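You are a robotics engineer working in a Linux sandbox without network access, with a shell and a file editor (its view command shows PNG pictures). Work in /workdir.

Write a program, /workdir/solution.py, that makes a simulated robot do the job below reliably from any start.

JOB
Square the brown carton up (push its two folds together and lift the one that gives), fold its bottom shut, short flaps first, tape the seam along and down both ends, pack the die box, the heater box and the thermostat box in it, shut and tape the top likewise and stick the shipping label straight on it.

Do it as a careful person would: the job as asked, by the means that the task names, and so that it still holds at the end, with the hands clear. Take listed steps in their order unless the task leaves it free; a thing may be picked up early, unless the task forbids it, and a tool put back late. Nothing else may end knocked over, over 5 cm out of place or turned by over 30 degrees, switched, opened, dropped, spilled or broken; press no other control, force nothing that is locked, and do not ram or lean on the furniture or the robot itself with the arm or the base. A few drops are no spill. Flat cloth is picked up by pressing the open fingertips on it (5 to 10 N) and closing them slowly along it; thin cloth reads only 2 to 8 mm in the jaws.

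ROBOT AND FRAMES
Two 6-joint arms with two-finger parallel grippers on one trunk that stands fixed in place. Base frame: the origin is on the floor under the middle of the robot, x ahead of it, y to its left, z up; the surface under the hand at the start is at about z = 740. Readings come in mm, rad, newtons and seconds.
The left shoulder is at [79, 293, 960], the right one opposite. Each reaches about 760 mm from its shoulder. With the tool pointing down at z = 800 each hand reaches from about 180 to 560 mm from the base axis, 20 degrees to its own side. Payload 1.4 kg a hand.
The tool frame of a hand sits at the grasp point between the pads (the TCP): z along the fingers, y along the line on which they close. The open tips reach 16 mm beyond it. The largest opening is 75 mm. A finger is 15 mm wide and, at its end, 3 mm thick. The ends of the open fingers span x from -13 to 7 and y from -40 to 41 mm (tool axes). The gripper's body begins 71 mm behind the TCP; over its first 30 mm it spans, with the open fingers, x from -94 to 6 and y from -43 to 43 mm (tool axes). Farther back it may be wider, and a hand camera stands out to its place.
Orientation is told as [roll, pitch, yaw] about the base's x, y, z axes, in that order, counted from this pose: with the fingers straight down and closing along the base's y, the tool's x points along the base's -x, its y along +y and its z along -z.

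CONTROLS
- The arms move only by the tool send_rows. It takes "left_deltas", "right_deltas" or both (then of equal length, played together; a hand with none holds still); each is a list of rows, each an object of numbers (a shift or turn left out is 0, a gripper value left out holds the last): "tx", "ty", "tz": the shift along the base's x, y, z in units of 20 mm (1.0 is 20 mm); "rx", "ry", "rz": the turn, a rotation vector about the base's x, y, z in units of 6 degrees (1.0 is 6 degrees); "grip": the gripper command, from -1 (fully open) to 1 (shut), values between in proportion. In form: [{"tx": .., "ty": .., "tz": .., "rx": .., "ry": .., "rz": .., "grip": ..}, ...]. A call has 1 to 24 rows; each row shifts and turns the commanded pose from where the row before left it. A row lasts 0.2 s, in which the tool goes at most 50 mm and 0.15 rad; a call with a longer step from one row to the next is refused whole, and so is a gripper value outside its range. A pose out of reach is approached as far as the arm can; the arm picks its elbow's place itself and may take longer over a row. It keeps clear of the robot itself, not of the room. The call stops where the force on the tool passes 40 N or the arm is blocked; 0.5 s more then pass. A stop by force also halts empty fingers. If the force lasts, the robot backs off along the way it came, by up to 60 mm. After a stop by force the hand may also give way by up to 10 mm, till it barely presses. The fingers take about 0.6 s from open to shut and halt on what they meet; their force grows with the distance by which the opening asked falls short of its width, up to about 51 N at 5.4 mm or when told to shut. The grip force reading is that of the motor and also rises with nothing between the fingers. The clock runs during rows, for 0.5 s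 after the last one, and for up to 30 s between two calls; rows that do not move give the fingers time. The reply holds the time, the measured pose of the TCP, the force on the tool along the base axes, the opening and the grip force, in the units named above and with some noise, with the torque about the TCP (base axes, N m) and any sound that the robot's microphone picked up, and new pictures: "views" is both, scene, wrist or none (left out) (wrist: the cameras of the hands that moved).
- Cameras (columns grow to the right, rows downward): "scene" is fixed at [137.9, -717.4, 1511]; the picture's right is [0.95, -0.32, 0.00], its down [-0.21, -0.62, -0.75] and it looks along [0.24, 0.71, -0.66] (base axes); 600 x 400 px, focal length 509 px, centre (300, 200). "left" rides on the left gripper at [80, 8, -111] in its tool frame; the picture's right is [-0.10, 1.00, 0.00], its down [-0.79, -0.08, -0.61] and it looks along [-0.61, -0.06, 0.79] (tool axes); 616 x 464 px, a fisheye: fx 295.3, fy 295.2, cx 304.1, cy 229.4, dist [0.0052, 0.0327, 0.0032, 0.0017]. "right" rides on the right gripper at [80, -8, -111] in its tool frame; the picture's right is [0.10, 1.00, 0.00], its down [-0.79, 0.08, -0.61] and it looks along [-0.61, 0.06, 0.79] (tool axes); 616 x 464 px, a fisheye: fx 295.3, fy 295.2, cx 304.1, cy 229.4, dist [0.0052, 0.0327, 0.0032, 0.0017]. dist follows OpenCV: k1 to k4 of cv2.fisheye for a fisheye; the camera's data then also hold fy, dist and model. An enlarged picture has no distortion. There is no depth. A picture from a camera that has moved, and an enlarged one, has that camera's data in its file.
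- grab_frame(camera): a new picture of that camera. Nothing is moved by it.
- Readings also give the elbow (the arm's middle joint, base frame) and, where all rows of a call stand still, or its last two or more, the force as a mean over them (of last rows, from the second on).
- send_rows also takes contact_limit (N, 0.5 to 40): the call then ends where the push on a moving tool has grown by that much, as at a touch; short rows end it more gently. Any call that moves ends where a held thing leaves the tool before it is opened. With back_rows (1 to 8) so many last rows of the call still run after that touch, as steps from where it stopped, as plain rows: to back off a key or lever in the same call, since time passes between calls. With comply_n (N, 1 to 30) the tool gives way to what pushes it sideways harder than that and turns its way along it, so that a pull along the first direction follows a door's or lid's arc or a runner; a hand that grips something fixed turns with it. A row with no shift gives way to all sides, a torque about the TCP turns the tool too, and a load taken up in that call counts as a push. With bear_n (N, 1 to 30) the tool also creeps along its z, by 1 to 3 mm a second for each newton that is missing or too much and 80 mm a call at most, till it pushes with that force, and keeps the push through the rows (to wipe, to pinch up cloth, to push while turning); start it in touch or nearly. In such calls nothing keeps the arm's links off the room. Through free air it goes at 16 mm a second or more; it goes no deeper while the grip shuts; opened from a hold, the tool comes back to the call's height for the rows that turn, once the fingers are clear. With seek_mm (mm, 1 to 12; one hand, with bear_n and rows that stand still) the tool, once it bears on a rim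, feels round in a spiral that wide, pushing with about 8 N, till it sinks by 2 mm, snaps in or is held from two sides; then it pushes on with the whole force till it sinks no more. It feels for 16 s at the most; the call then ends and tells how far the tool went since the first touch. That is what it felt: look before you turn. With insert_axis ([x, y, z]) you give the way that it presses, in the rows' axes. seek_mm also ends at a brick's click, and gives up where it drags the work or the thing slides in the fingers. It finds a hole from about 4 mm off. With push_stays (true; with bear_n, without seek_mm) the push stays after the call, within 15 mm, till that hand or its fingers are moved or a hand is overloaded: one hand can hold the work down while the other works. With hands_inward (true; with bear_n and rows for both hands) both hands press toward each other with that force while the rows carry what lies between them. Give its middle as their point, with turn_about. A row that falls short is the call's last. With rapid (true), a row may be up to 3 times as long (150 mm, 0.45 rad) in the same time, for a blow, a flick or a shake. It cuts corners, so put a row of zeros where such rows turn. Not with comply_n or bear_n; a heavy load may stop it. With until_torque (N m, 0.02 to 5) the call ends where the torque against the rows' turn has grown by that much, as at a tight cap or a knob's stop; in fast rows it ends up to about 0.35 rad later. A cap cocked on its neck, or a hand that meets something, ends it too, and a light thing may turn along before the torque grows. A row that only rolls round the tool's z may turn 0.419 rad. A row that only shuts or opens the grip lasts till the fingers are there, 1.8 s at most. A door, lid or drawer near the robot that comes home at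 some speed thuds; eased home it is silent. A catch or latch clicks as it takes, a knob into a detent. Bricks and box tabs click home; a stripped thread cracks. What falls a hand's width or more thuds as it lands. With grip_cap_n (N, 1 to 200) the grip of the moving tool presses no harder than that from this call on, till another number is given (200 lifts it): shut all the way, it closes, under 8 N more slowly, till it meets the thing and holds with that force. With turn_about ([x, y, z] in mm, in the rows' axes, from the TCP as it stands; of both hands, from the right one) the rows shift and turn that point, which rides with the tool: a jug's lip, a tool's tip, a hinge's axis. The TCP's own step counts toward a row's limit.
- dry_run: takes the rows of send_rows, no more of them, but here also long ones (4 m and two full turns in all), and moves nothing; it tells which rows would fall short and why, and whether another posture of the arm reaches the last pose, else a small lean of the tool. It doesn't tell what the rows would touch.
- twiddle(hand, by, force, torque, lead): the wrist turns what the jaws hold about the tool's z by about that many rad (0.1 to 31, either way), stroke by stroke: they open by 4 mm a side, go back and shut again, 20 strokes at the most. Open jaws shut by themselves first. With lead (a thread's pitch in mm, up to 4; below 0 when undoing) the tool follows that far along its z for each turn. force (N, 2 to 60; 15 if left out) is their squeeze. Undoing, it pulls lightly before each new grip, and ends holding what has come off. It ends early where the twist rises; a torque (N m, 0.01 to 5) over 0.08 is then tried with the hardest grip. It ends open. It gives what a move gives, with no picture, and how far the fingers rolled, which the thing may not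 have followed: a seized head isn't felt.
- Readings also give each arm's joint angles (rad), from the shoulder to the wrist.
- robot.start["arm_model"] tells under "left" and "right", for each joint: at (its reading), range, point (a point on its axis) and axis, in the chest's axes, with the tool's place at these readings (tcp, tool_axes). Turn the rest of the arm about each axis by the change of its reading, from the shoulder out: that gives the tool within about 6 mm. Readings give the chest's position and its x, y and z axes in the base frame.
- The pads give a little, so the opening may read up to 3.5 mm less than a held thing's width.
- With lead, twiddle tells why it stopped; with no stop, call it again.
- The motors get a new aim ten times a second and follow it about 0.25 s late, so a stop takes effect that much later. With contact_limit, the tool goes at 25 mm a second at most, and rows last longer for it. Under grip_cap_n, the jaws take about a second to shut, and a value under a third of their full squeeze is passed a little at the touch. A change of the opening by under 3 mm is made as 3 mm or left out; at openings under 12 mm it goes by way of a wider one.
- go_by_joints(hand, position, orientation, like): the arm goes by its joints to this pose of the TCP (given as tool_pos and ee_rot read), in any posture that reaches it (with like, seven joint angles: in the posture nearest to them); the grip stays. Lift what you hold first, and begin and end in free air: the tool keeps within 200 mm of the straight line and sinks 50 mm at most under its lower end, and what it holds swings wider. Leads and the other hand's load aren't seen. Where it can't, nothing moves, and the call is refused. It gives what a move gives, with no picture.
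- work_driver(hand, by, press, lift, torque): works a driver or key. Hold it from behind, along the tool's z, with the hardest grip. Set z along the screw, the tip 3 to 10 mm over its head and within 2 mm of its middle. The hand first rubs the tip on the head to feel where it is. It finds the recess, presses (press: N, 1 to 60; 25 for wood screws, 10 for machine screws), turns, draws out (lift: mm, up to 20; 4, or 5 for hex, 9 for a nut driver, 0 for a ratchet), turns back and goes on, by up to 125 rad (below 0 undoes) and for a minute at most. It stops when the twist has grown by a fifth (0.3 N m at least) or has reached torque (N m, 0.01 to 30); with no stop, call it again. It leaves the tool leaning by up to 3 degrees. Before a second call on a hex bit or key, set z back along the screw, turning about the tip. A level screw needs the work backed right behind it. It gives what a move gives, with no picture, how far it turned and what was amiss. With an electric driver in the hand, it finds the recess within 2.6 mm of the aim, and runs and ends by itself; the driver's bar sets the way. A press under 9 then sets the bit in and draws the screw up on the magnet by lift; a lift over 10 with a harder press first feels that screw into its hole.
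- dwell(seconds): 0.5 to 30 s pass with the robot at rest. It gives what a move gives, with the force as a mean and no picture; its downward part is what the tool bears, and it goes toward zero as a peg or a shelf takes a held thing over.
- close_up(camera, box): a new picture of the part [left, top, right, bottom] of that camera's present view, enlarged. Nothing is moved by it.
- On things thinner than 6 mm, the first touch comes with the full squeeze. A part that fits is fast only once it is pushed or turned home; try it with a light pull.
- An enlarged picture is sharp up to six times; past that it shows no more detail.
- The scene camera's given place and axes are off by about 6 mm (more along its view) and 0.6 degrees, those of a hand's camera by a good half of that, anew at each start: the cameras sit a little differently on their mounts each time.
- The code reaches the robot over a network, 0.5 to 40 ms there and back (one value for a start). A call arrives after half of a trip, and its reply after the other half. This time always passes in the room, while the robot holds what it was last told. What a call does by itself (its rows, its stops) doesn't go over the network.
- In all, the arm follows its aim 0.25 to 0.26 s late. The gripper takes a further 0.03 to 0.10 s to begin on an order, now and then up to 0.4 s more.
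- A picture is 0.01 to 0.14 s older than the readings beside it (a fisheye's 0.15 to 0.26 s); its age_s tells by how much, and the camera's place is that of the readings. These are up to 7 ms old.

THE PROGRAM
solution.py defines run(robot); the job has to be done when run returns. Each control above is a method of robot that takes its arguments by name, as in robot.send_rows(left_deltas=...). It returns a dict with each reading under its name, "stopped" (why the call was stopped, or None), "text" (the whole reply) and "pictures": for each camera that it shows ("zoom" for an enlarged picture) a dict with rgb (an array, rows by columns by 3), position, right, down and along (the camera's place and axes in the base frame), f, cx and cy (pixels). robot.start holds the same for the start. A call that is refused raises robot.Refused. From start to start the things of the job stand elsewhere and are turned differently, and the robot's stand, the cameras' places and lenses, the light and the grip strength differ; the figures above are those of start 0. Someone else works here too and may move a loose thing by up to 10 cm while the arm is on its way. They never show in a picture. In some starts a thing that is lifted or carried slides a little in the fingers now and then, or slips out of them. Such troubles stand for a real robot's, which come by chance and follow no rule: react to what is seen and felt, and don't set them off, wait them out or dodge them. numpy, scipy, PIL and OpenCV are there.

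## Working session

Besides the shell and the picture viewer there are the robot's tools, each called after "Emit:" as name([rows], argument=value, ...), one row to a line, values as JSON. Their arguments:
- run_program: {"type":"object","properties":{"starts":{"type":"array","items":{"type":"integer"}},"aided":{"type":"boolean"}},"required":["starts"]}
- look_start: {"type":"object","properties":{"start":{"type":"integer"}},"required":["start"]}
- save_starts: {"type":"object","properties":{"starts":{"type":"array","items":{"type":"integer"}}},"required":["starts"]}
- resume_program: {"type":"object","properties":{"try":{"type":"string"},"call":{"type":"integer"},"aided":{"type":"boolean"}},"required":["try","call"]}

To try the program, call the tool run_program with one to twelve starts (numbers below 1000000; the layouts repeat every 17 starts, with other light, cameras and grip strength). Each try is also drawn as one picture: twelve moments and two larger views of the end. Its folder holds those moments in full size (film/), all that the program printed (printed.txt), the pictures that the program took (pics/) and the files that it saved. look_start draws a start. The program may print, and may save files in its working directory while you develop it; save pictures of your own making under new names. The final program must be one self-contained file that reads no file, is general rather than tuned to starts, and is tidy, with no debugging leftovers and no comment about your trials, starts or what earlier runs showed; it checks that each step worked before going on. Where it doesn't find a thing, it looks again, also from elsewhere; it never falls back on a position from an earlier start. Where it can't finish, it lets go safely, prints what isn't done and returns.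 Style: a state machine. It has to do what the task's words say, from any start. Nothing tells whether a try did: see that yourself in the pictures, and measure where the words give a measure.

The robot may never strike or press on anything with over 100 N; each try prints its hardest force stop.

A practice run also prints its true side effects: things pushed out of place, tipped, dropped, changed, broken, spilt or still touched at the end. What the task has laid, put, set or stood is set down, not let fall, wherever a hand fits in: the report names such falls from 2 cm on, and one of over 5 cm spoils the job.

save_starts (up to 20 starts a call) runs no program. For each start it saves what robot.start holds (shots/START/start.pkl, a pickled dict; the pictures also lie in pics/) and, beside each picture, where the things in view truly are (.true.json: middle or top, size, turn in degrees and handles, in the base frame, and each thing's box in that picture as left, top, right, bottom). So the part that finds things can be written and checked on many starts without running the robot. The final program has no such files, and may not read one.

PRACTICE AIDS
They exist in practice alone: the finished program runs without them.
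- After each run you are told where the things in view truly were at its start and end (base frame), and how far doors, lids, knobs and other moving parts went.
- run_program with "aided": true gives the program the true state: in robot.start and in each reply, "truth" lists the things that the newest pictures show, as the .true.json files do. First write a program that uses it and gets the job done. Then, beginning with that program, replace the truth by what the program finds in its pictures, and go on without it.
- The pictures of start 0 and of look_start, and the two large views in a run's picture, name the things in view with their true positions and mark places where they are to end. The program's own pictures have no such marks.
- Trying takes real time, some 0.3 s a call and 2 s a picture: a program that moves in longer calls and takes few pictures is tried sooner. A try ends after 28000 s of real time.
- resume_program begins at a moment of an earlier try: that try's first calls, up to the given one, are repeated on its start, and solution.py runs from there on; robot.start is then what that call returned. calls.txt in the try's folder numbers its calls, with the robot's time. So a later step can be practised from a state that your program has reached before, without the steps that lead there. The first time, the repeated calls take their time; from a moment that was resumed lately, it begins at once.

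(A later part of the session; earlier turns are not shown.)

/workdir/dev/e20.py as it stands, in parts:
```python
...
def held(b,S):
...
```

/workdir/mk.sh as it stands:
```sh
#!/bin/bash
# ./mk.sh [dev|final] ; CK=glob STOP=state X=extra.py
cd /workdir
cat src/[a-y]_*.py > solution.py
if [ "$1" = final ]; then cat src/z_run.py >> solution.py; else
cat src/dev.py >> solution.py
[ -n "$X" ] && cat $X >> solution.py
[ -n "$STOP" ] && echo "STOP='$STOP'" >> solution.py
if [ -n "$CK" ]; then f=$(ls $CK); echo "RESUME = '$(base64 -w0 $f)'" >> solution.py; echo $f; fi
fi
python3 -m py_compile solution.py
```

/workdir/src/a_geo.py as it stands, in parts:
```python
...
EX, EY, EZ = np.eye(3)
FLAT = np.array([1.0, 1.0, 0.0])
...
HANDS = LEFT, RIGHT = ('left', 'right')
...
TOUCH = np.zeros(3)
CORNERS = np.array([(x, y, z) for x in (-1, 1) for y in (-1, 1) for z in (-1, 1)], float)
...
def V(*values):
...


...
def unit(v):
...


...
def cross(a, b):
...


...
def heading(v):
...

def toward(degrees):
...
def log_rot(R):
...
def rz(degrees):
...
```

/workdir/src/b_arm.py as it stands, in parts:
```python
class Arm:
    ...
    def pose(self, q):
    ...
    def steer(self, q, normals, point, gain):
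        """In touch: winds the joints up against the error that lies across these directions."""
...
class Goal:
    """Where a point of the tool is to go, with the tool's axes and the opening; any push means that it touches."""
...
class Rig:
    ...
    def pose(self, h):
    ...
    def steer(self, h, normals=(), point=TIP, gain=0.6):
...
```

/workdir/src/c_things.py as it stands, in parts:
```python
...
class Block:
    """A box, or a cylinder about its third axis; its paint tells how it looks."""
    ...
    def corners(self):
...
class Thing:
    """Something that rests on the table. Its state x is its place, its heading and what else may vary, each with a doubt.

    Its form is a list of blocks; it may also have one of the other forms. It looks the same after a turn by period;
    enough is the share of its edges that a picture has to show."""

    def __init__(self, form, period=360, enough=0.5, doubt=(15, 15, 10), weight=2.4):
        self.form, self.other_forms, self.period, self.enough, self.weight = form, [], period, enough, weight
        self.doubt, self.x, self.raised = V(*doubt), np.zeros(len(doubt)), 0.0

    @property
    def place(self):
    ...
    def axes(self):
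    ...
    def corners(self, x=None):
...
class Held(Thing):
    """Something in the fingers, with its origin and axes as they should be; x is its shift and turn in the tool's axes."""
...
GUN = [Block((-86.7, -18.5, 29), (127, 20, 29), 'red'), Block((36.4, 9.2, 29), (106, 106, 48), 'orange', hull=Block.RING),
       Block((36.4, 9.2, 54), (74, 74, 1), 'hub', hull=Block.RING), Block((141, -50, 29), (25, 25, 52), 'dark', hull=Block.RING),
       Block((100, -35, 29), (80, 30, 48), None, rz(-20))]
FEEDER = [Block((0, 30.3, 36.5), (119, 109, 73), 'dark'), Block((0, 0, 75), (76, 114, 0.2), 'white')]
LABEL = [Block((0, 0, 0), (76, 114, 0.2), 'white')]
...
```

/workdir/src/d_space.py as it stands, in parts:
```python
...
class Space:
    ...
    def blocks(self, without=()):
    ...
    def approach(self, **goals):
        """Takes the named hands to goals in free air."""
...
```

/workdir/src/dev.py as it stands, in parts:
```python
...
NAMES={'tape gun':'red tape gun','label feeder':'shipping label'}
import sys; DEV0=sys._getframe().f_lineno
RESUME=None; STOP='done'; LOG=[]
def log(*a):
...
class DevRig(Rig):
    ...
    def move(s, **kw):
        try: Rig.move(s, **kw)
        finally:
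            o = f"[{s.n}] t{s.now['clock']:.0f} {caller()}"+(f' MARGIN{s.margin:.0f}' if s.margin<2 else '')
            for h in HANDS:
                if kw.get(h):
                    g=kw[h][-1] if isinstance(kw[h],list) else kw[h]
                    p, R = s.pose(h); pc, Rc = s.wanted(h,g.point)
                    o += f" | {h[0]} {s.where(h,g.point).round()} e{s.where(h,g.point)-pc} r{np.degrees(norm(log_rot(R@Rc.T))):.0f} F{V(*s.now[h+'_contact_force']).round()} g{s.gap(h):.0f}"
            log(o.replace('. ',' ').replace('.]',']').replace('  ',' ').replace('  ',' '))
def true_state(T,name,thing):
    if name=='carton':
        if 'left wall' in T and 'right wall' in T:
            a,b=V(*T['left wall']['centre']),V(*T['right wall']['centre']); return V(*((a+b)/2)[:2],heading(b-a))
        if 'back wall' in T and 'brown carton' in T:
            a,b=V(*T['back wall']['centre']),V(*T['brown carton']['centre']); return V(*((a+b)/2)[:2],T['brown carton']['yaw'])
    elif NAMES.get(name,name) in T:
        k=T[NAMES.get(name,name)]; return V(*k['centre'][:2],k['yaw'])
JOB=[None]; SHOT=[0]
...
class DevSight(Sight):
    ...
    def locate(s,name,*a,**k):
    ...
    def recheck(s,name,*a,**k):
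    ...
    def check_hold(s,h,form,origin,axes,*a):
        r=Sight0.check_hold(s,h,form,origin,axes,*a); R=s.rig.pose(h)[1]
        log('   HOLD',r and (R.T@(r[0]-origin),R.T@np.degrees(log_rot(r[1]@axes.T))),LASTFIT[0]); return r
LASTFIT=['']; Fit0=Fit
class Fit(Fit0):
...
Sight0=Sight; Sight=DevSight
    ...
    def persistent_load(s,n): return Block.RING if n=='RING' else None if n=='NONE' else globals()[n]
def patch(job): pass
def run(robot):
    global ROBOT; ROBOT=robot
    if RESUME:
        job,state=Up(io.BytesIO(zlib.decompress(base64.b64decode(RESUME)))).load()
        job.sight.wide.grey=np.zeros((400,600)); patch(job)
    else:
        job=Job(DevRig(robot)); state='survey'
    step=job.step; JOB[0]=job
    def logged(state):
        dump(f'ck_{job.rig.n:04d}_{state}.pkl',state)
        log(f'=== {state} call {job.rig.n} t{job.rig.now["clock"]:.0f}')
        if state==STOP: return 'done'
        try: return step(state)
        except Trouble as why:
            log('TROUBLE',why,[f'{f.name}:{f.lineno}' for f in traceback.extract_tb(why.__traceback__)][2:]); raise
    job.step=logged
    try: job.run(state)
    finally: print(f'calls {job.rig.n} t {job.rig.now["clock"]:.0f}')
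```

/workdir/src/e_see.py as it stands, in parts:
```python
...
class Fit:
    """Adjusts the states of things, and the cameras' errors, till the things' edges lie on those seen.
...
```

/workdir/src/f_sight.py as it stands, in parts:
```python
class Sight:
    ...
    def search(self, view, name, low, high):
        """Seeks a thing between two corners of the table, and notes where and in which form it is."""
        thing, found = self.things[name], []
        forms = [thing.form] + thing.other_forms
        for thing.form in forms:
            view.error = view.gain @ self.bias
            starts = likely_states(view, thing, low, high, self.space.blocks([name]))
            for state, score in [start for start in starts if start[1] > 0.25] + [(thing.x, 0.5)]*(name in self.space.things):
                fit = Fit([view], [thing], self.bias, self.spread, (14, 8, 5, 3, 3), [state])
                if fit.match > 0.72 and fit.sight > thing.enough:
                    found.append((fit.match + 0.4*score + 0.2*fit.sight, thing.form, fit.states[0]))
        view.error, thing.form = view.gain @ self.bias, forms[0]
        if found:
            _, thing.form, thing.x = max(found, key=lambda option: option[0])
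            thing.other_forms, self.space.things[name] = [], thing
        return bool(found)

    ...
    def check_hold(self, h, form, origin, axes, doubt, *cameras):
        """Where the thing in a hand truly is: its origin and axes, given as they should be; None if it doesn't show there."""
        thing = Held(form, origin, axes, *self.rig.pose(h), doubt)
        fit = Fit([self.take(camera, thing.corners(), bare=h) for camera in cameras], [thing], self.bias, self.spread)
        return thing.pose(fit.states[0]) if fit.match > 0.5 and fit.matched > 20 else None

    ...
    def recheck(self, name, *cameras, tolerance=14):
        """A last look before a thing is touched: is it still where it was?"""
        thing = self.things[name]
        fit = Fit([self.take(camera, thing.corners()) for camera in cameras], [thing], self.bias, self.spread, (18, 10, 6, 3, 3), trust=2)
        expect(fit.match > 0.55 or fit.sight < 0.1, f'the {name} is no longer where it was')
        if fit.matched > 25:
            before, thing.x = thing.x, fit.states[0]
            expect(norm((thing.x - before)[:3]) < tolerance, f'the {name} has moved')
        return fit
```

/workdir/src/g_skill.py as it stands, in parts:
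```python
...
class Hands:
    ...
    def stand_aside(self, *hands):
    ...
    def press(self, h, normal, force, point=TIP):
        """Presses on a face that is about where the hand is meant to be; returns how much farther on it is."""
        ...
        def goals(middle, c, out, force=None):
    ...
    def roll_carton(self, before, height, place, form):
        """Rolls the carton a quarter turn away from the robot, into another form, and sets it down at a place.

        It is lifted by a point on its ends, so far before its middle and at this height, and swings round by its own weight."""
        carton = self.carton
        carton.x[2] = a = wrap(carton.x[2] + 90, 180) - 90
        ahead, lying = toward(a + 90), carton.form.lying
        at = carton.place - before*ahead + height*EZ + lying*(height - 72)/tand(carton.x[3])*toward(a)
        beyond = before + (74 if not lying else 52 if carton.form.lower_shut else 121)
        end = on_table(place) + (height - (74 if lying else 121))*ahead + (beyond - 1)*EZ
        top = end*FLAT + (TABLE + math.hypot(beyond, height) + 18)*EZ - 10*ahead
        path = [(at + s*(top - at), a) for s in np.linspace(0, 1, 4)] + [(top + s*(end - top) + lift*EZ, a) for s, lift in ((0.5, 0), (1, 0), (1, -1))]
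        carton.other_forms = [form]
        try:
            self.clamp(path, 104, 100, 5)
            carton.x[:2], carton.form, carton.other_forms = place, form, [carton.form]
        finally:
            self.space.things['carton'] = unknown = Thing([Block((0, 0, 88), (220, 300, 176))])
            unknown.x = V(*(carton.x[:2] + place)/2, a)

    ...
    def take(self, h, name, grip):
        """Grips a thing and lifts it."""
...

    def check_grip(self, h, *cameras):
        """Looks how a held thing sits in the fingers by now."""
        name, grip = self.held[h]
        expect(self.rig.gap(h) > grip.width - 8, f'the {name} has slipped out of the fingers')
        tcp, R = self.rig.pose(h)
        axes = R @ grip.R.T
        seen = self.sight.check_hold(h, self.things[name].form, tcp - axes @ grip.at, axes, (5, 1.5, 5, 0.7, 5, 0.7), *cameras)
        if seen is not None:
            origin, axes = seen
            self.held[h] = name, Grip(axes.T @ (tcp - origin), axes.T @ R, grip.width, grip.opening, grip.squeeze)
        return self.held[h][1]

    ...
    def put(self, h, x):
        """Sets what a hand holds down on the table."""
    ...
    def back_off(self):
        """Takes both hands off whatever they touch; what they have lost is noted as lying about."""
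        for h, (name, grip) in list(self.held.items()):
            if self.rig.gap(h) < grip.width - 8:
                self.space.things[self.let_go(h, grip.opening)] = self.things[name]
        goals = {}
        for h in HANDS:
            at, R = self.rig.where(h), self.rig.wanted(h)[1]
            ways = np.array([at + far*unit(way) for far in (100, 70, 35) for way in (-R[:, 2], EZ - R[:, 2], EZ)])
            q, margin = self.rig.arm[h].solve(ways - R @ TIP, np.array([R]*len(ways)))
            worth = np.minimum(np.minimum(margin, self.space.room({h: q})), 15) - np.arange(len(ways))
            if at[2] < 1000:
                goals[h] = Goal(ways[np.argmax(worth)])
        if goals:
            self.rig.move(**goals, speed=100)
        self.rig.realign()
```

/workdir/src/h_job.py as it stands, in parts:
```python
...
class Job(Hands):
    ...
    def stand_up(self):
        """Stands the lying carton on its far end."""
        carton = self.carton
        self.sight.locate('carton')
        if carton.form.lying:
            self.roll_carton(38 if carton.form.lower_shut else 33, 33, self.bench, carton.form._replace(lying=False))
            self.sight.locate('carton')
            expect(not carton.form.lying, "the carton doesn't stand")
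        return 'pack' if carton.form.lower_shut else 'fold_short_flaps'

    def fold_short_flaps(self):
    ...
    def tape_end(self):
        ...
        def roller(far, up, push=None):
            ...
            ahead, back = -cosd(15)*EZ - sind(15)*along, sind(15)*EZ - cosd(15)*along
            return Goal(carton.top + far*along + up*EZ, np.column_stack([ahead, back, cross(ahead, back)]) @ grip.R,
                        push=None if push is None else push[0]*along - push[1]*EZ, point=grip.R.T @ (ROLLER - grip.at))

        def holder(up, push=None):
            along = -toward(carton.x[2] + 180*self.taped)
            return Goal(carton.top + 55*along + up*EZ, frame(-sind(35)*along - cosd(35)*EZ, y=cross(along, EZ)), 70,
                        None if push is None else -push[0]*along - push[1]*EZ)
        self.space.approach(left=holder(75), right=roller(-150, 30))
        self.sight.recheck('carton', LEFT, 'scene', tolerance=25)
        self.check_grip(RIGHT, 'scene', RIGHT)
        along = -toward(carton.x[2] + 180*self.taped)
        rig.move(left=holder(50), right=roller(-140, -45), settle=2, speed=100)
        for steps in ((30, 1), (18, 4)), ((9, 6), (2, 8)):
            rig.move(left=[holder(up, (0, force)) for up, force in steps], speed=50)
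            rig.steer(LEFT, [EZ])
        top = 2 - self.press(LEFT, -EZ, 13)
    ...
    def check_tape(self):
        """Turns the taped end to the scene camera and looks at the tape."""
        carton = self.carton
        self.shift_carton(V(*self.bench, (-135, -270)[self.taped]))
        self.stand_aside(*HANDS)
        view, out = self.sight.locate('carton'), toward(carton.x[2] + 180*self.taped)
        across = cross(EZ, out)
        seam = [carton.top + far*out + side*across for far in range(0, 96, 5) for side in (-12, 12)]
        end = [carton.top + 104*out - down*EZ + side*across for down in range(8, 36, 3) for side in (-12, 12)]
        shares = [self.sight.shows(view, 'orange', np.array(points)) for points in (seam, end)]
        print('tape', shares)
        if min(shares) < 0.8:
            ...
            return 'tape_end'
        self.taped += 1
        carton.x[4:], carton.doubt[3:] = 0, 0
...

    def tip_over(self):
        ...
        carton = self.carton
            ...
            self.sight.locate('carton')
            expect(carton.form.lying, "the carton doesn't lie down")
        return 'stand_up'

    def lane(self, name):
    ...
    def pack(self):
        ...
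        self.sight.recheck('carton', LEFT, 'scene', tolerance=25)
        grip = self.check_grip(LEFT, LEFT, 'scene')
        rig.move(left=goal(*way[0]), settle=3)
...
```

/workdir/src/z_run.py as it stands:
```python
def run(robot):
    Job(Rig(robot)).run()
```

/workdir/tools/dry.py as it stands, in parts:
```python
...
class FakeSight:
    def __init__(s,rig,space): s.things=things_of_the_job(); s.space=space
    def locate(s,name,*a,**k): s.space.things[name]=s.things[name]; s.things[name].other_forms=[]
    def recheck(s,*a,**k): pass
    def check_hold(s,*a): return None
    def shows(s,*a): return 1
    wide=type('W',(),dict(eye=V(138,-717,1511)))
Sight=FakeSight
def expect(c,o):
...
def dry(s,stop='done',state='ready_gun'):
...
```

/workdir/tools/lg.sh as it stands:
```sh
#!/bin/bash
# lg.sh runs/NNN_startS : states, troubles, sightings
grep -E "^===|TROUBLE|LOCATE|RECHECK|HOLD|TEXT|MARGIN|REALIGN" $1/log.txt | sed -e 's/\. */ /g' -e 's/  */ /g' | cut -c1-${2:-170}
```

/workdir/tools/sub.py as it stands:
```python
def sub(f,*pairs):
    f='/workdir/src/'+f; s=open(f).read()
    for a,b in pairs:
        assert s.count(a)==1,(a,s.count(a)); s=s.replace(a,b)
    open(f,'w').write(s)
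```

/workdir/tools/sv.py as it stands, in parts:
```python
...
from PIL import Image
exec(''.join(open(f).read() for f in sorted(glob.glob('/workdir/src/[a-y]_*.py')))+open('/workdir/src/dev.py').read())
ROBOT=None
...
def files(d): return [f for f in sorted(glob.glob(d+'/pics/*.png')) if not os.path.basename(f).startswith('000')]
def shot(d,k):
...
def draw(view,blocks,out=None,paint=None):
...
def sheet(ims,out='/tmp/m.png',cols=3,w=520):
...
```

View /tmp/m.png

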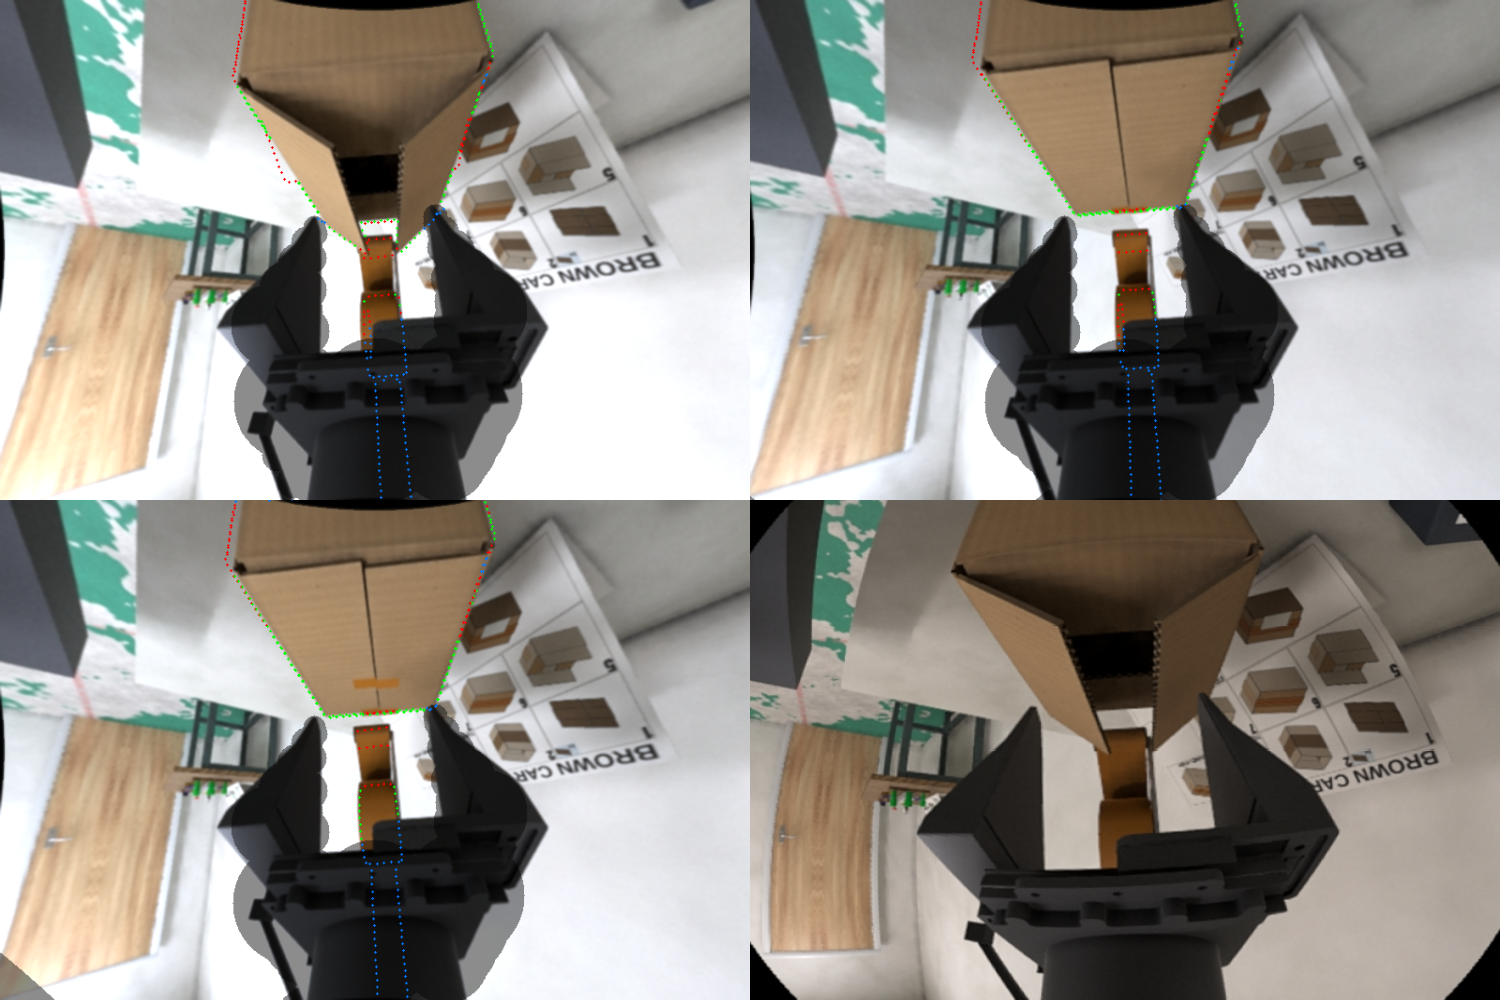

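```bash
cd /workdir
python3 - <<'E'
exec(open('tools/sub.py').read())
sub('c_things.py',("FEEDER = [","""TAPE = [GUN[1], Block((141, -50, 29), (25, 25, 48), 'orange', hull=Block.RING), Block((92, -53, 29), (102, 1, 48), 'orange', rz(-11))]
FEEDER = ["""))
sub('g_skill.py',("def check_grip(self, h, *cameras):","def check_grip(self, h, form, *cameras):"),
("self.sight.check_hold(h, self.things[name].form, tcp","self.sight.check_hold(h, form, tcp"))
s=open('src/h_job.py').read()
a=s.index("        self.space.approach(left=holder(75)"); b=s.index("        self.taped += 1")
s=s[:a]+'''        self.space.approach(left=holder(75), right=roller(-150, 55))
        self.sight.recheck('carton', LEFT, 'scene', tolerance=25)
        self.check_grip(RIGHT, TAPE, LEFT)
        along, point = -toward(carton.x[2] + 180*self.taped), roller(0, 0).point
        rig.move(left=holder(50), right=roller(-140, -65), settle=2, speed=100)
        for steps in ((30, 1), (18, 4)), ((9, 6), (2, 8)):
            rig.move(left=[holder(up, (0, force)) for up, force in steps], speed=50)
            rig.steer(LEFT, [EZ])
        top = 2 - self.press(LEFT, -EZ, 13)
        expect(abs(top) < 14, "the long flaps don't go down")
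        carton.form, rig.heard = carton.form._replace(upper_shut=True), ''
        rig.move(right=roller(-118, -65, (1, 0)), speed=40)
        wall = -118 + self.press(RIGHT, along, 5, point)
        expect(abs(wall + 116) < 16, "the roller doesn't meet the carton's end")
        for up in (-45, -22, -3):
            rig.move(left=holder(top, (3, 13)), right=roller(wall, up, (5, -1)), speed=30)
            rig.steer(RIGHT, [along], point, 0.3)
            expect(up > -45 or 'rip' in rig.heard, "the tape doesn't take")
        rig.move(left=holder(top, (1, 13)), right=[roller(wall + 3, 8, (4, 3)), roller(wall + 12, 12, (1, 6)), roller(wall + 28, 11, (0, 8))], speed=30)
        for far in (-65, -35, -5, 30):
            rig.steer(RIGHT, [EZ], point, 0.3)
            rig.move(right=roller(far, 11, (0, 8)), speed=35)
            if far == -65:
                rig.move(left=[holder(12, (0, 0)), Goal(holder(25).at + 70*along), Goal(holder(60).at + 130*along)], speed=120)
        rig.move(right=[roller(30, 11, (0, 0)), roller(25, 40), roller(-40, 110)], speed=100)
        self.put(RIGHT, self.things['tape gun'].x)
        return 'check_tape'

    def check_tape(self):
        carton = self.carton
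        self.stand_aside(*HANDS)
        view, out = self.sight.locate('carton'), toward(carton.x[2] + 180*self.taped)
        seam = [carton.top + far*out + side*cross(EZ, out) for far in range(-5, 96, 5) for side in (-12, 12)]
        if self.sight.shows(view, 'orange', np.array(seam)) < 0.9:
            self.failures['check_tape'] += 1
            expect(self.failures['check_tape'] < self.TRIES, "the tape doesn't stick")
            return 'tape_end'
'''+s[b:]
s=s.replace("self.check_grip(LEFT, LEFT, 'scene')","self.check_grip(LEFT, box.form, LEFT, 'scene')")
open('src/h_job.py','w').write(s)
s=open('src/dev.py').read()
s=s.replace("""        log('   HOLD',r and (R.T@(r[0]-origin),R.T@np.degrees(log_rot(r[1]@axes.T))),LASTFIT[0]); return r
""","""        n=JOB[0].held[h][0] if h in JOB[0].held else 'label'; t=s.rig.newest.get(NAMES.get(n,n)); c=V(0,0,29) if 'gun' in n else form[0].centre
        log('   HOLD',n,r and f'{R.T@(r[0]-origin)}{R.T@np.degrees(log_rot(r[1]@axes.T))}',LASTFIT[0],t and f"true y{t['yaw']} t{t['tilt']}"+''.join(f" | {o+a@c-V(*t['centre'])} y{heading(a[:,0]):.0f} t{np.degrees(np.arccos(a[2,2])):.0f}" for o,a in [(origin,axes)]+[r]*bool(r))); return r
    def shows(s,*a):
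        r=Sight0.shows(s,*a); log('   SHOWS',round(r,2)); return r
""")
s=s.replace("""            log(o.replace('. ',' ')""","""            snap=SNAP and any(k in o for k in SNAP)
            log(o.replace('. ',' ')""")
s=s.replace("""def true_state(""","""            if snap and sys.exc_info()[0] is None: JOB[0].sight.take('scene',JOB[0].carton.place+CORNERS*V(150,150,130)+130*EZ)
SNAP=()
def true_state(""")
s=s.replace("def patch(job): pass","def patch(job): pass")
open('src/dev.py','w').write(s)
E
sed -i 's/|HOLD|/|HOLD|SHOWS|/' tools/lg.sh
python3 - <<'E'
import re
s=open('/workdir/tools/dry.py').read()
s=s.replace("def shows(s,*a): return 1","def shows(s,*a): return 1\n    def __getattr__(s,n): return lambda *a,**k: None")
open('/workdir/tools/dry.py','w').write(s)
E
python3 tools/dry.py 7 | tr ';' '\n' | grep -E "tape|check" ; ls runs/064_start7/ck*
```

```text
 tape_end m24
 check_pe m90
 tape_end m19
 check_pe m90
 tape_end m24
 check_pe m90
 tape_end m9
 check_pe m90
runs/064_start7/ck_0000_survey.pkl
runs/064_start7/ck_0014_ready_gun.pkl
runs/064_start7/ck_0028_make_room.pkl
runs/064_start7/ck_0028_square_up.pkl
runs/064_start7/ck_0070_stand_up.pkl
runs/064_start7/ck_0081_stand_up.pkl
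runs/064_start7/ck_0083_fold_short_flaps.pkl
runs/064_start7/ck_0125_fold_long_flaps.pkl
runs/064_start7/ck_0165_tape_end.pkl
runs/064_start7/ck_0203_tape_end.pkl
runs/064_start7/ck_0251_tape_end.pkl
runs/064_start7/ck_0297_tape_end.pkl
runs/064_start7/ck_0356_check_tape.pkl
runs/064_start7/ck_0375_tape_end.pkl
runs/064_start7/ck_0429_tape_end.pkl
runs/064_start7/ck_0486_check_tape.pkl
runs/064_start7/ck_0503_tape_end.pkl
```

```bash
cd /workdir && python3 - <<'E'
exec(open('tools/sub.py').read())
sub('dev.py',("if state==STOP: return 'done'","if state==STOP or sum(l.startswith('TROUBLE') for l in LOG)>=MAXT: return 'done'"),("RESUME=None;","MAXT=3; RESUME=None;"))
E
sed -i 's|^\[ -n "\$STOP" \]|[ -n "$PY" ] \&\& echo "$PY" >> solution.py\n[ -n "$STOP" ]|' mk.sh; CK=runs/064_start7/ck_0165_tape_end.pkl ./mk.sh
```

```text
runs/064_start7/ck_0165_tape_end.pkl
```

Emit:
resume_program(try="064_start7", call=165, aided=true)

```text
start 7: the program ran to its end; ended at 355 s after 48 calls; force stops 0; side effects: none; picture: runs/067_start7/film.png
truly, at the start (base frame, mm): brown carton middle [395.0, -84.0, 742.0], turned -103.0 degrees; die box middle [309.0, 111.0, 760.0], turned -2.0 degrees; brown carton inside top [351.0, -74.0, 813.0], turned -103.0 degrees; heater box middle [246.0, 216.0, 758.0], turned -96.0 degrees; thermostat box middle [367.0, 236.0, 759.0], turned -125.0 degrees; shipping label middle [493.0, 194.0, 815.0], turned -114.0 degrees; label feeder middle [517.0, 184.0, 777.0], turned -114.0 degrees; brown carton left bottom flap middle [321.0, -36.0, 748.0], turned to 0.0 degrees (shut 90.0, open 0.0); brown carton front bottom flap middle [310.0, -65.0, 742.0], turned to 0.0 degrees (shut 90.0, open 0.0); brown carton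 left wall middle [401.0, -55.0, 748.0], turned to 2.0 degrees (shut 90.0, open 0.0); brown carton back bottom flap middle [280.0, -201.0, 751.0], turned to 0.0 degrees (shut 90.0, open 0.0); brown carton back wall middle [364.0, -220.0, 751.0], turned to 178.0 degrees (shut 90.0, open 0.0); brown carton left top flap middle [482.0, -73.0, 748.0], turned to 0.0 degrees (shut 90.0, open 0.0); brown carton front top flap middle [479.0, -103.0, 742.0], turned to 0.0 degrees (shut 90.0, open 0.0); brown carton back top flap middle [448.0, -239.0, 751.0], turned to 0.0 degrees (shut 90.0, open 0.0); leaflet middle [675.0, -159.0, 873.0], turned -77.0 degrees
truly, at the end (base frame, mm): brown carton middle [293.0, -128.0, 861.0], turned -43.0 degrees; die box middle [309.0, 111.0, 760.0], turned -2.0 degrees; brown carton inside top [342.0, -76.0, 906.0], turned -43.0 degrees; heater box middle [246.0, 216.0, 758.0], turned -96.0 degrees; thermostat box middle [367.0, 236.0, 759.0], turned -125.0 degrees; shipping label middle [493.0, 195.0, 815.0], turned -115.0 degrees; brown carton right bottom flap middle [393.0, -122.0, 909.0], turned to 88.3 degrees (shut 90.0, open 0.0); brown carton left bottom flap middle [295.0, -33.0, 909.0], turned to 88.3 degrees (shut 90.0, open 0.0); brown carton left wall middle [269.0, -8.0, 861.0], turned to 88.1 degrees (shut 90.0, open 0.0); brown carton right wall middle [419.0, -147.0, 861.0], turned to 88.1 degrees (shut 90.0, open 0.0); brown carton front bottom flap middle [313.0, -108.0, 934.0], turned to 52.6 degrees (shut 90.0, open 0.0); brown carton back bottom flap middle [375.0, -47.0, 934.0], turned to 52.9 degrees (shut 90.0, open 0.0); brown carton back wall middle [394.0, -26.0, 861.0], turned to 91.9 degrees (shut 90.0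, open 0.0); brown carton left top flap middle [269.0, -8.0, 779.0], turned to -0.0 degrees (shut 90.0, open 0.0); brown carton right top flap middle [418.0, -147.0, 779.0], turned to 0.0 degrees (shut 90.0, open 0.0); brown carton front top flap middle [294.0, -128.0, 775.0], turned to 1.0 degrees (shut 90.0, open 0.0)
truly, parts that move: brown carton left bottom flap turns from 90 (shut) to 0 (open) degrees: 0 at the start, 0 to 141 on the way, 88.3 at the end; brown carton front bottom flap turns from 90 (shut) to 0 (open) degrees: 0 at the start, 0 to 90.3 on the way, 52.6 at the end; brown carton left wall turns from 90 (shut) to 0 (open) degrees: 2 at the start, 2 to 135 on the way, 88.1 at the end; brown carton back bottom flap turns from 90 (shut) to 0 (open) degrees: 0 at the start, 0 to 90.3 on the way, 52.9 at the end; brown carton back wall turns from 90 (shut) to 0 (open) degrees: 178 at the start, 45 to 178 on the way, 91.9 at the end; brown carton left top flap turns from 90 (shut) to 0 (open) degrees: 0 at the start, 0 to 0 on the way, -0 at the end; brown carton front top flap turns from 90 (shut) to 0 (open) degrees: 0 at the start, 0 to 1.9 on the way, 1 at the end; brown carton back top flap turns from 90 (shut) to 0 (open) degrees: 0 at the start, 0 to 3.4 on the way, 0.7 at the end
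tape end: the tape doesn't take
tape end: the carton is no longer where it was
tape end: the carton is no longer where it was
calls 213 t 355
```

```bash
cd /workdir && cat > tools/l.sh <<'E'
#!/bin/bash
# l.sh RUN FROM TO [width]: compact log between two call numbers
awk -v a=$2 -v b=$3 '/^\[[0-9]+\]/{n=substr($1,2)+0} n>=a && n<=b' runs/$1*/log.txt | sed -E -e 's/<[a-z_]+:[0-9]+//g' -e 's/ +/ /g' -e 's/\[ /[/g' -e 's/([0-9])\.[0-9]+/\1/g' -e 's/\. / /g' -e 's/\.\]/]/g' -e 's/-0([] ])/0\1/g' | cut -c1-${4:-190} | uniq
E
chmod +x tools/l.sh; tools/l.sh 067 178 213
```

```text
[179] t311 tape_end:1710 | r [480 -203 1155] e[-12 0 -11] r3 F[0 0 -6] g22
[180] pic#4 left C[340,-177,861]y-43t90 fb=48 kb=50 lb=88 lw=88 rb=88
[181] pic#5 scene C[340,-177,861]y-43t90 fb=48 kb=50 lb=88 lw=88 rb=88
 RECHECK carton x=[389 -127 -43 89 67 69 48 49] err=[-1 -1 0] m0 s0 n248
[182] pic#6 left C[340,-177,861]y-43t90 fb=48 kb=50 lb=88 lw=88 rb=88
 HOLD tape gun None m0 s0 n19 true y-47 t89 | [3 0 4] y-51 t88
[184] t315 tape_end:1714 | l [350 -88 964] e[1 0 0] r0 F[2 -3 1] g70 | r [492 -221 851] e[1 1 1] r0 F[3 -1 -3] g22
[185] t316 tape_end:1714 | r [489 -223 848] e[0 0 -1] r0 F[2 0 -2] g22
[185] t316 tape_end:1714 | l [350 -88 964] e[1 0 0] r0 F[2 -2 0] g70 | r [489 -223 848] e[0 0 -1] r0 F[2 0 -2] g22
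[186] t317 tape_end:1716 | l [347 -90 936] e[-1 -1 3] r1 F[0 0 7] g70
[187] t319 tape_end:1716 | l [348 -90 920] e[0 -1 3] r1 F[-1 1 12] g70
[188] t320 press:1177 | l [348 -90 915] e[-1 0 -1] r0 F[-1 0 17] g70
[189] t320 press:1180 | l [348 -90 915] e[0 0 0] r0 F[-1 1 19] g70
[190] t322 tape_end:1721 | r [479 -204 853] e[4 3 3] r1 F[4 0 -3] g22
[191] t323 press:1177 | r [476 -201 852] e[1 6 3 ] r1 F[7 -4 -2] g22
[192] t324 press:1180 | r [476 -201 852] e[4 4 3 ] r1 F[8 -3 -3] g22
[193] t325 press:1177 | r [476 -201 852] e[4 4 3 ] r1 F[8 -3 -2] g22
[194] t326 press:1180 | r [476 -201 852] e[3 4 3 ] r1 F[6 -4 -3] g22
[195] t327 tape_end:1725 | l [348 -90 915] e[0 0 0] r0 F[-4 3 18] g70 | r [470 -204 868] e[-2 1 0] r2 F[4 -4 -7] g22
TROUBLE the tape doesn't take ['tape_end:1727', 'expect:25']
=== tape_end call 195 t327
[196] TEXT ['heard: rip']
[196] t329 back_off:1405 | l [306 -49 999] e[0 1 1] r1 F[1 1 -2] g70
[197] TEXT ['heard: snap']
[198] t336 put:1384 | r [378 -584 778] e[2 -13 0] r5 F[-2 3 -3] g22
[200] t338 put:1385 | r [371 -578 779] e[1 -2 0 ] r0 F[1 -1 -5] g22
[201] t340 put:1386 | r [371 -577 768] e[0 -1 3 ] r1 F[0 1 -1] g22
[202] t341 let_go:1378 | r [382 -570 759] e[6 0 8] r3 F[0 0 3] g52
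[203] t342 put:1389 | r [346 -601 827] e[3 1 2] r3 F[1 0 0] g52
[204] pic#7 scene C[293,-128,861]y-43t90 fb=53 kb=53 lb=88 lw=88 rb=88
 LOCATE carton x=[341 -77 -43 88 67 69 48 49] err=[-3 0 0]
[206] t350 clamp:1206 | l [246 9 972] e[0 -2 2] r1 F[1 -2 1] g0 | r [435 -162 974] e[0 3 5 ] r1 F[3 0 2] g0
[207] pic#8 left C[293,-128,861]y-43t90 fb=53 kb=53 lb=88 lw=88 rb=88
[208] pic#9 right C[293,-128,861]y-43t90 fb=53 kb=53 lb=88 lw=88 rb=88
 RECHECK carton x=[341 -77 -43 88 67 69 48 49] err=[-3 0 0] m0 s0 n123
TROUBLE the carton is no longer where it was ['tape_end:1696', 'shift_carton:1269', 'clamp:1207', 'recheck:1934', 'recheck:1127', 'expect:25']
=== tape_end call 208 t350
[209] t352 back_off:1405 | l [231 35 1066] e[0 1 -1] r1 F[0 1 -2] g0 | r [434 -164 1071] e[0 -1 -3 ] r1 F[-3 0 -2] g0
[210] pic#10 scene C[293,-128,861]y-43t90 fb=53 kb=53 lb=88 lw=88 rb=88
 LOCATE carton x=[341 -78 -43 88 67 69 48 49] err=[-2 0 0]
[211] t355 clamp:1206 | l [244 13 963] e[-1 2 -6] r2 F[-1 0 1] g0 | r [436 -164 969] e[-1 1 0] r1 F[3 0 0] g0
[212] pic#11 left C[293,-128,861]y-43t90 fb=53 kb=53 lb=88 lw=88 rb=88
[213] pic#12 right C[293,-128,861]y-43t90 fb=53 kb=53 lb=88 lw=88 rb=88
 RECHECK carton x=[341 -78 -43 88 67 69 48 49] err=[-2 0 0] m0 s0 n126
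TROUBLE the carton is no longer where it was ['tape_end:1696', 'shift_carton:1269', 'clamp:1207', 'recheck:1934', 'recheck:1127', 'expect:25']
=== tape_end call 213 t355
```

```bash
cd /workdir && cat > /tmp/t.py <<'E'
exec(open('/workdir/tools/sv.py').read())
job,v=shot('runs/067_start7',6)
name,grip=job.held[RIGHT]; tcp,R=job.rig.pose(RIGHT); axes=R@grip.R.T
th=Held(TAPE,tcp-axes@grip.at,axes,tcp,R,(5,1.5,5,0.7,5,0.7)); S=job.sight
a=[draw(v,th.blocks()),draw(v,th.blocks(),paint='orange')]
f=Fit([v],[th],S.bias,S.spread); print(f.states,f.doubt,f.match,f.matched)
a+=[draw(v,th.blocks(f.states[0]))]
sheet([i[200:400,260:560] for i in a],cols=3,w=520)
E
python3 /tmp/t.py
```

```text
[array([ 3.5, -0.2,  0.3,  0.1,  0.5, -0.1])] [2.9 1.5 3.1 0.7 0.9 0.7] 0.5757575886134065 19.000001
```

View /tmp/m.png

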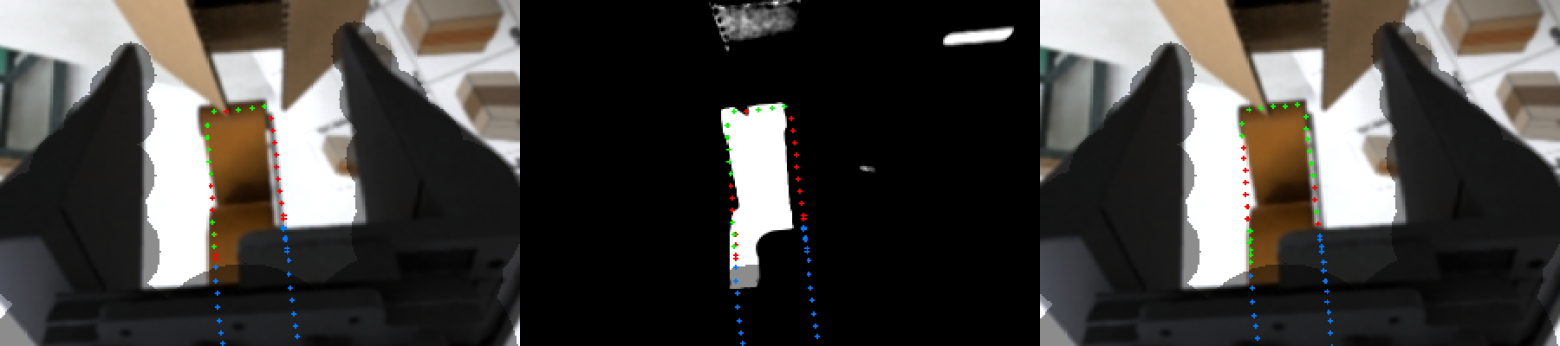

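```bash
cd /workdir && python3 - <<'E'
exec(open('tools/sub.py').read())
sub('c_things.py',("Block((92, -53, 29), (102, 1, 48), 'orange', rz(-11))","Block((116, -30, 29), (83, 1, 48), 'orange', rz(-47))"),
("Its form is a list of blocks; it may also have one of the other forms.","Its form is a list of blocks; where that is in doubt, forms lists those it may have."),
("self.form, self.other_forms, self.period","self.form, self.forms, self.period"))
sub('f_sight.py',("fit.matched > 20 else None","fit.matched > 12 else None"),
("""        forms = [thing.form] + thing.other_forms
        for thing.form in forms:
""","""        before = thing.form
        for thing.form in thing.forms or [before]:
"""),
("view.gain @ self.bias, forms[0]","view.gain @ self.bias, before"),
("            thing.other_forms, self.space.things[name] = [], thing\n","            self.space.things[name] = thing\n"),
("""        fit = Fit([self.take(camera, thing.corners()) for camera in cameras], [thing], self.bias, self.spread, (18, 10, 6, 3, 3), trust=2)
""","""        views, fits = [self.take(camera, thing.corners()) for camera in cameras], []
        for thing.form in thing.forms or [thing.form]:
            fits.append((Fit(views, [thing], self.bias, self.spread, (18, 10, 6, 3, 3), trust=2), thing.form))
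        fit, thing.form = max(fits, key=lambda option: option[0].match)
"""))
sub('g_skill.py',("carton.other_forms = [form]","carton.forms = [carton.form, form]"),
("carton.x[:2], carton.form, carton.other_forms = place, form, [carton.form]","carton.x[:2], carton.form = place, form"),
("""            ways = np.array([at + far*unit(way) for far in (100, 70, 35) for way in (-R[:, 2], EZ - R[:, 2], EZ)])
""","""            away = unit((at - self.carton.place)*FLAT)
            ways = np.array([at + far*unit(way) for far in (100, 70, 35, 10) for way in (-R[:, 2], EZ - R[:, 2], EZ, EZ + away)])
"""),
("""- np.arange(len(ways))
            if at[2] < 1000:
                goals[h] = Goal(ways[np.argmax(worth)])
        if goals:
            self.rig.move(**goals, speed=100)
""","""- 0.7*np.arange(len(ways))
            goals[h] = [Goal(at, push=TOUCH), Goal(ways[np.argmax(worth)])]
        self.rig.move(**goals, speed=100)
"""))
sub('h_job.py',("carton.form, rig.heard = carton.form._replace(upper_shut=True), ''","carton.forms, rig.heard = [carton.form._replace(upper_shut=shut) for shut in (False, True)], ''"),
("expect(up > -45 or 'rip' in rig.heard,","expect(up < -22 or 'rip' in rig.heard,"),
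("""        self.taped += 1
""","""        self.taped += 1
        carton.form, carton.forms = carton.forms[1], []
"""),
("""            expect(not carton.form.lying, "the carton doesn't stand")
""","""            expect(not carton.form.lying, "the carton doesn't stand")
        carton.forms = []
"""),
("""            expect(carton.form.lying, "the carton doesn't lie down")
""","""            expect(carton.form.lying, "the carton doesn't lie down")
        carton.forms = []
"""))
sub('dev.py',("job.sight.wide.grey=np.zeros((400,600)); patch(job)","job.sight.wide.grey=np.zeros((400,600)); [t.__dict__.setdefault('forms',[]) for t in job.things.values()]; patch(job)"))
E
sed -i 's/s.things\[name\].other_forms=\[\]/pass/' tools/dry.py; python3 /tmp/t.py;  CK=runs/064_start7/ck_0165_tape_end.pkl ./mk.sh
```

```text
[array([ 3.4, -0.1,  0.1,  0.1,  0.4, -0. ])] [2.9 1.5 3.1 0.7 0.8 0.7] 0.7857142933673467 22.000001
runs/064_start7/ck_0165_tape_end.pkl
```

Emit:
resume_program(try="064_start7", call=165, aided=true)

```text
start 7: the program ran to its end; ended at 900 s after 376 calls; force stops 0; side effects: none; picture: runs/068_start7/film.png
truly, at the start (base frame, mm): brown carton middle [395.0, -84.0, 742.0], turned -103.0 degrees; die box middle [309.0, 111.0, 760.0], turned -2.0 degrees; brown carton inside top [351.0, -74.0, 813.0], turned -103.0 degrees; heater box middle [246.0, 216.0, 758.0], turned -96.0 degrees; thermostat box middle [367.0, 236.0, 759.0], turned -125.0 degrees; shipping label middle [493.0, 194.0, 815.0], turned -114.0 degrees; label feeder middle [517.0, 184.0, 777.0], turned -114.0 degrees; brown carton left bottom flap middle [321.0, -36.0, 748.0], turned to 0.0 degrees (shut 90.0, open 0.0); brown carton front bottom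 flap middle [310.0, -65.0, 742.0], turned to 0.0 degrees (shut 90.0, open 0.0); brown carton left wall middle [401.0, -55.0, 748.0], turned to 2.0 degrees (shut 90.0, open 0.0); brown carton back bottom flap middle [280.0, -201.0, 751.0], turned to 0.0 degrees (shut 90.0, open 0.0); brown carton back wall middle [364.0, -220.0, 751.0], turned to 178.0 degrees (shut 90.0, open 0.0); brown carton left top flap middle [482.0, -73.0, 748.0], turned to 0.0 degrees (shut 90.0, open 0.0); brown carton front top flap middle [479.0, -103.0, 742.0], turned to 0.0 degrees (shut 90.0, open 0.0); brown carton back top flap middle [448.0, -239.0, 751.0], turned to 0.0 degrees (shut 90.0, open 0.0); leaflet middle [675.0, -159.0, 873.0], turned -77.0 degrees
truly, at the end (base frame, mm): brown carton middle [341.0, -5.0, 861.0], turned 111.0 degrees; die box middle [308.0, 118.0, 760.0], turned -7.0 degrees; brown carton inside top [274.0, -31.0, 906.0], turned 111.0 degrees; heater box middle [246.0, 216.0, 758.0], turned -96.0 degrees; thermostat box middle [367.0, 236.0, 759.0], turned -125.0 degrees; shipping label middle [493.0, 195.0, 815.0], turned -115.0 degrees; brown carton right bottom flap middle [249.0, 32.0, 908.0], turned to 90.0 degrees (shut 90.0, open 0.0); brown carton front bottom flap middle [308.0, -18.0, 912.0], turned to 90.3 degrees (shut 90.0, open 0.0); brown carton right wall middle [237.0, 66.0, 861.0], turned to 88.4 degrees (shut 90.0, open 0.0); brown carton back bottom flap middle [239.0, -40.0, 912.0], turned to 90.3 degrees (shut 90.0, open 0.0); brown carton left bottom flap middle [298.0, -91.0, 908.0], turned to 90.0 degrees (shut 90.0, open 0.0)
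truly, parts that move: brown carton left bottom flap turns from 90 (shut) to 0 (open) degrees: 0 at the start, 0 to 90 on the way, 90 at the end; brown carton front bottom flap turns from 90 (shut) to 0 (open) degrees: 0 at the start, 0 to 90.3 on the way, 90.3 at the end; brown carton left wall turns from 90 (shut) to 0 (open) degrees: 2 at the start, 2 to 88.4 on the way, 88.4 at the end; brown carton back bottom flap turns from 90 (shut) to 0 (open) degrees: 0 at the start, 0 to 90.3 on the way, 90.3 at the end; brown carton back wall turns from 90 (shut) to 0 (open) degrees: 178 at the start, 91.6 to 178 on the way, 91.6 at the end; brown carton left top flap turns from 90 (shut) to 0 (open) degrees: 0 at the start, 0 to 1.1 on the way, 1.1 at the end; brown carton front top flap turns from 90 (shut) to 0 (open) degrees: 0 at the start, -0.4 to 2.1 on the way, -0.4 at the end; brown carton back top flap turns from 90 (shut) to 0 (open) degrees: 0 at the start, -0.6 to 1.2 on the way, 1.1 at the end
check tape: the tape doesn't stick
calls 541 t 900
```

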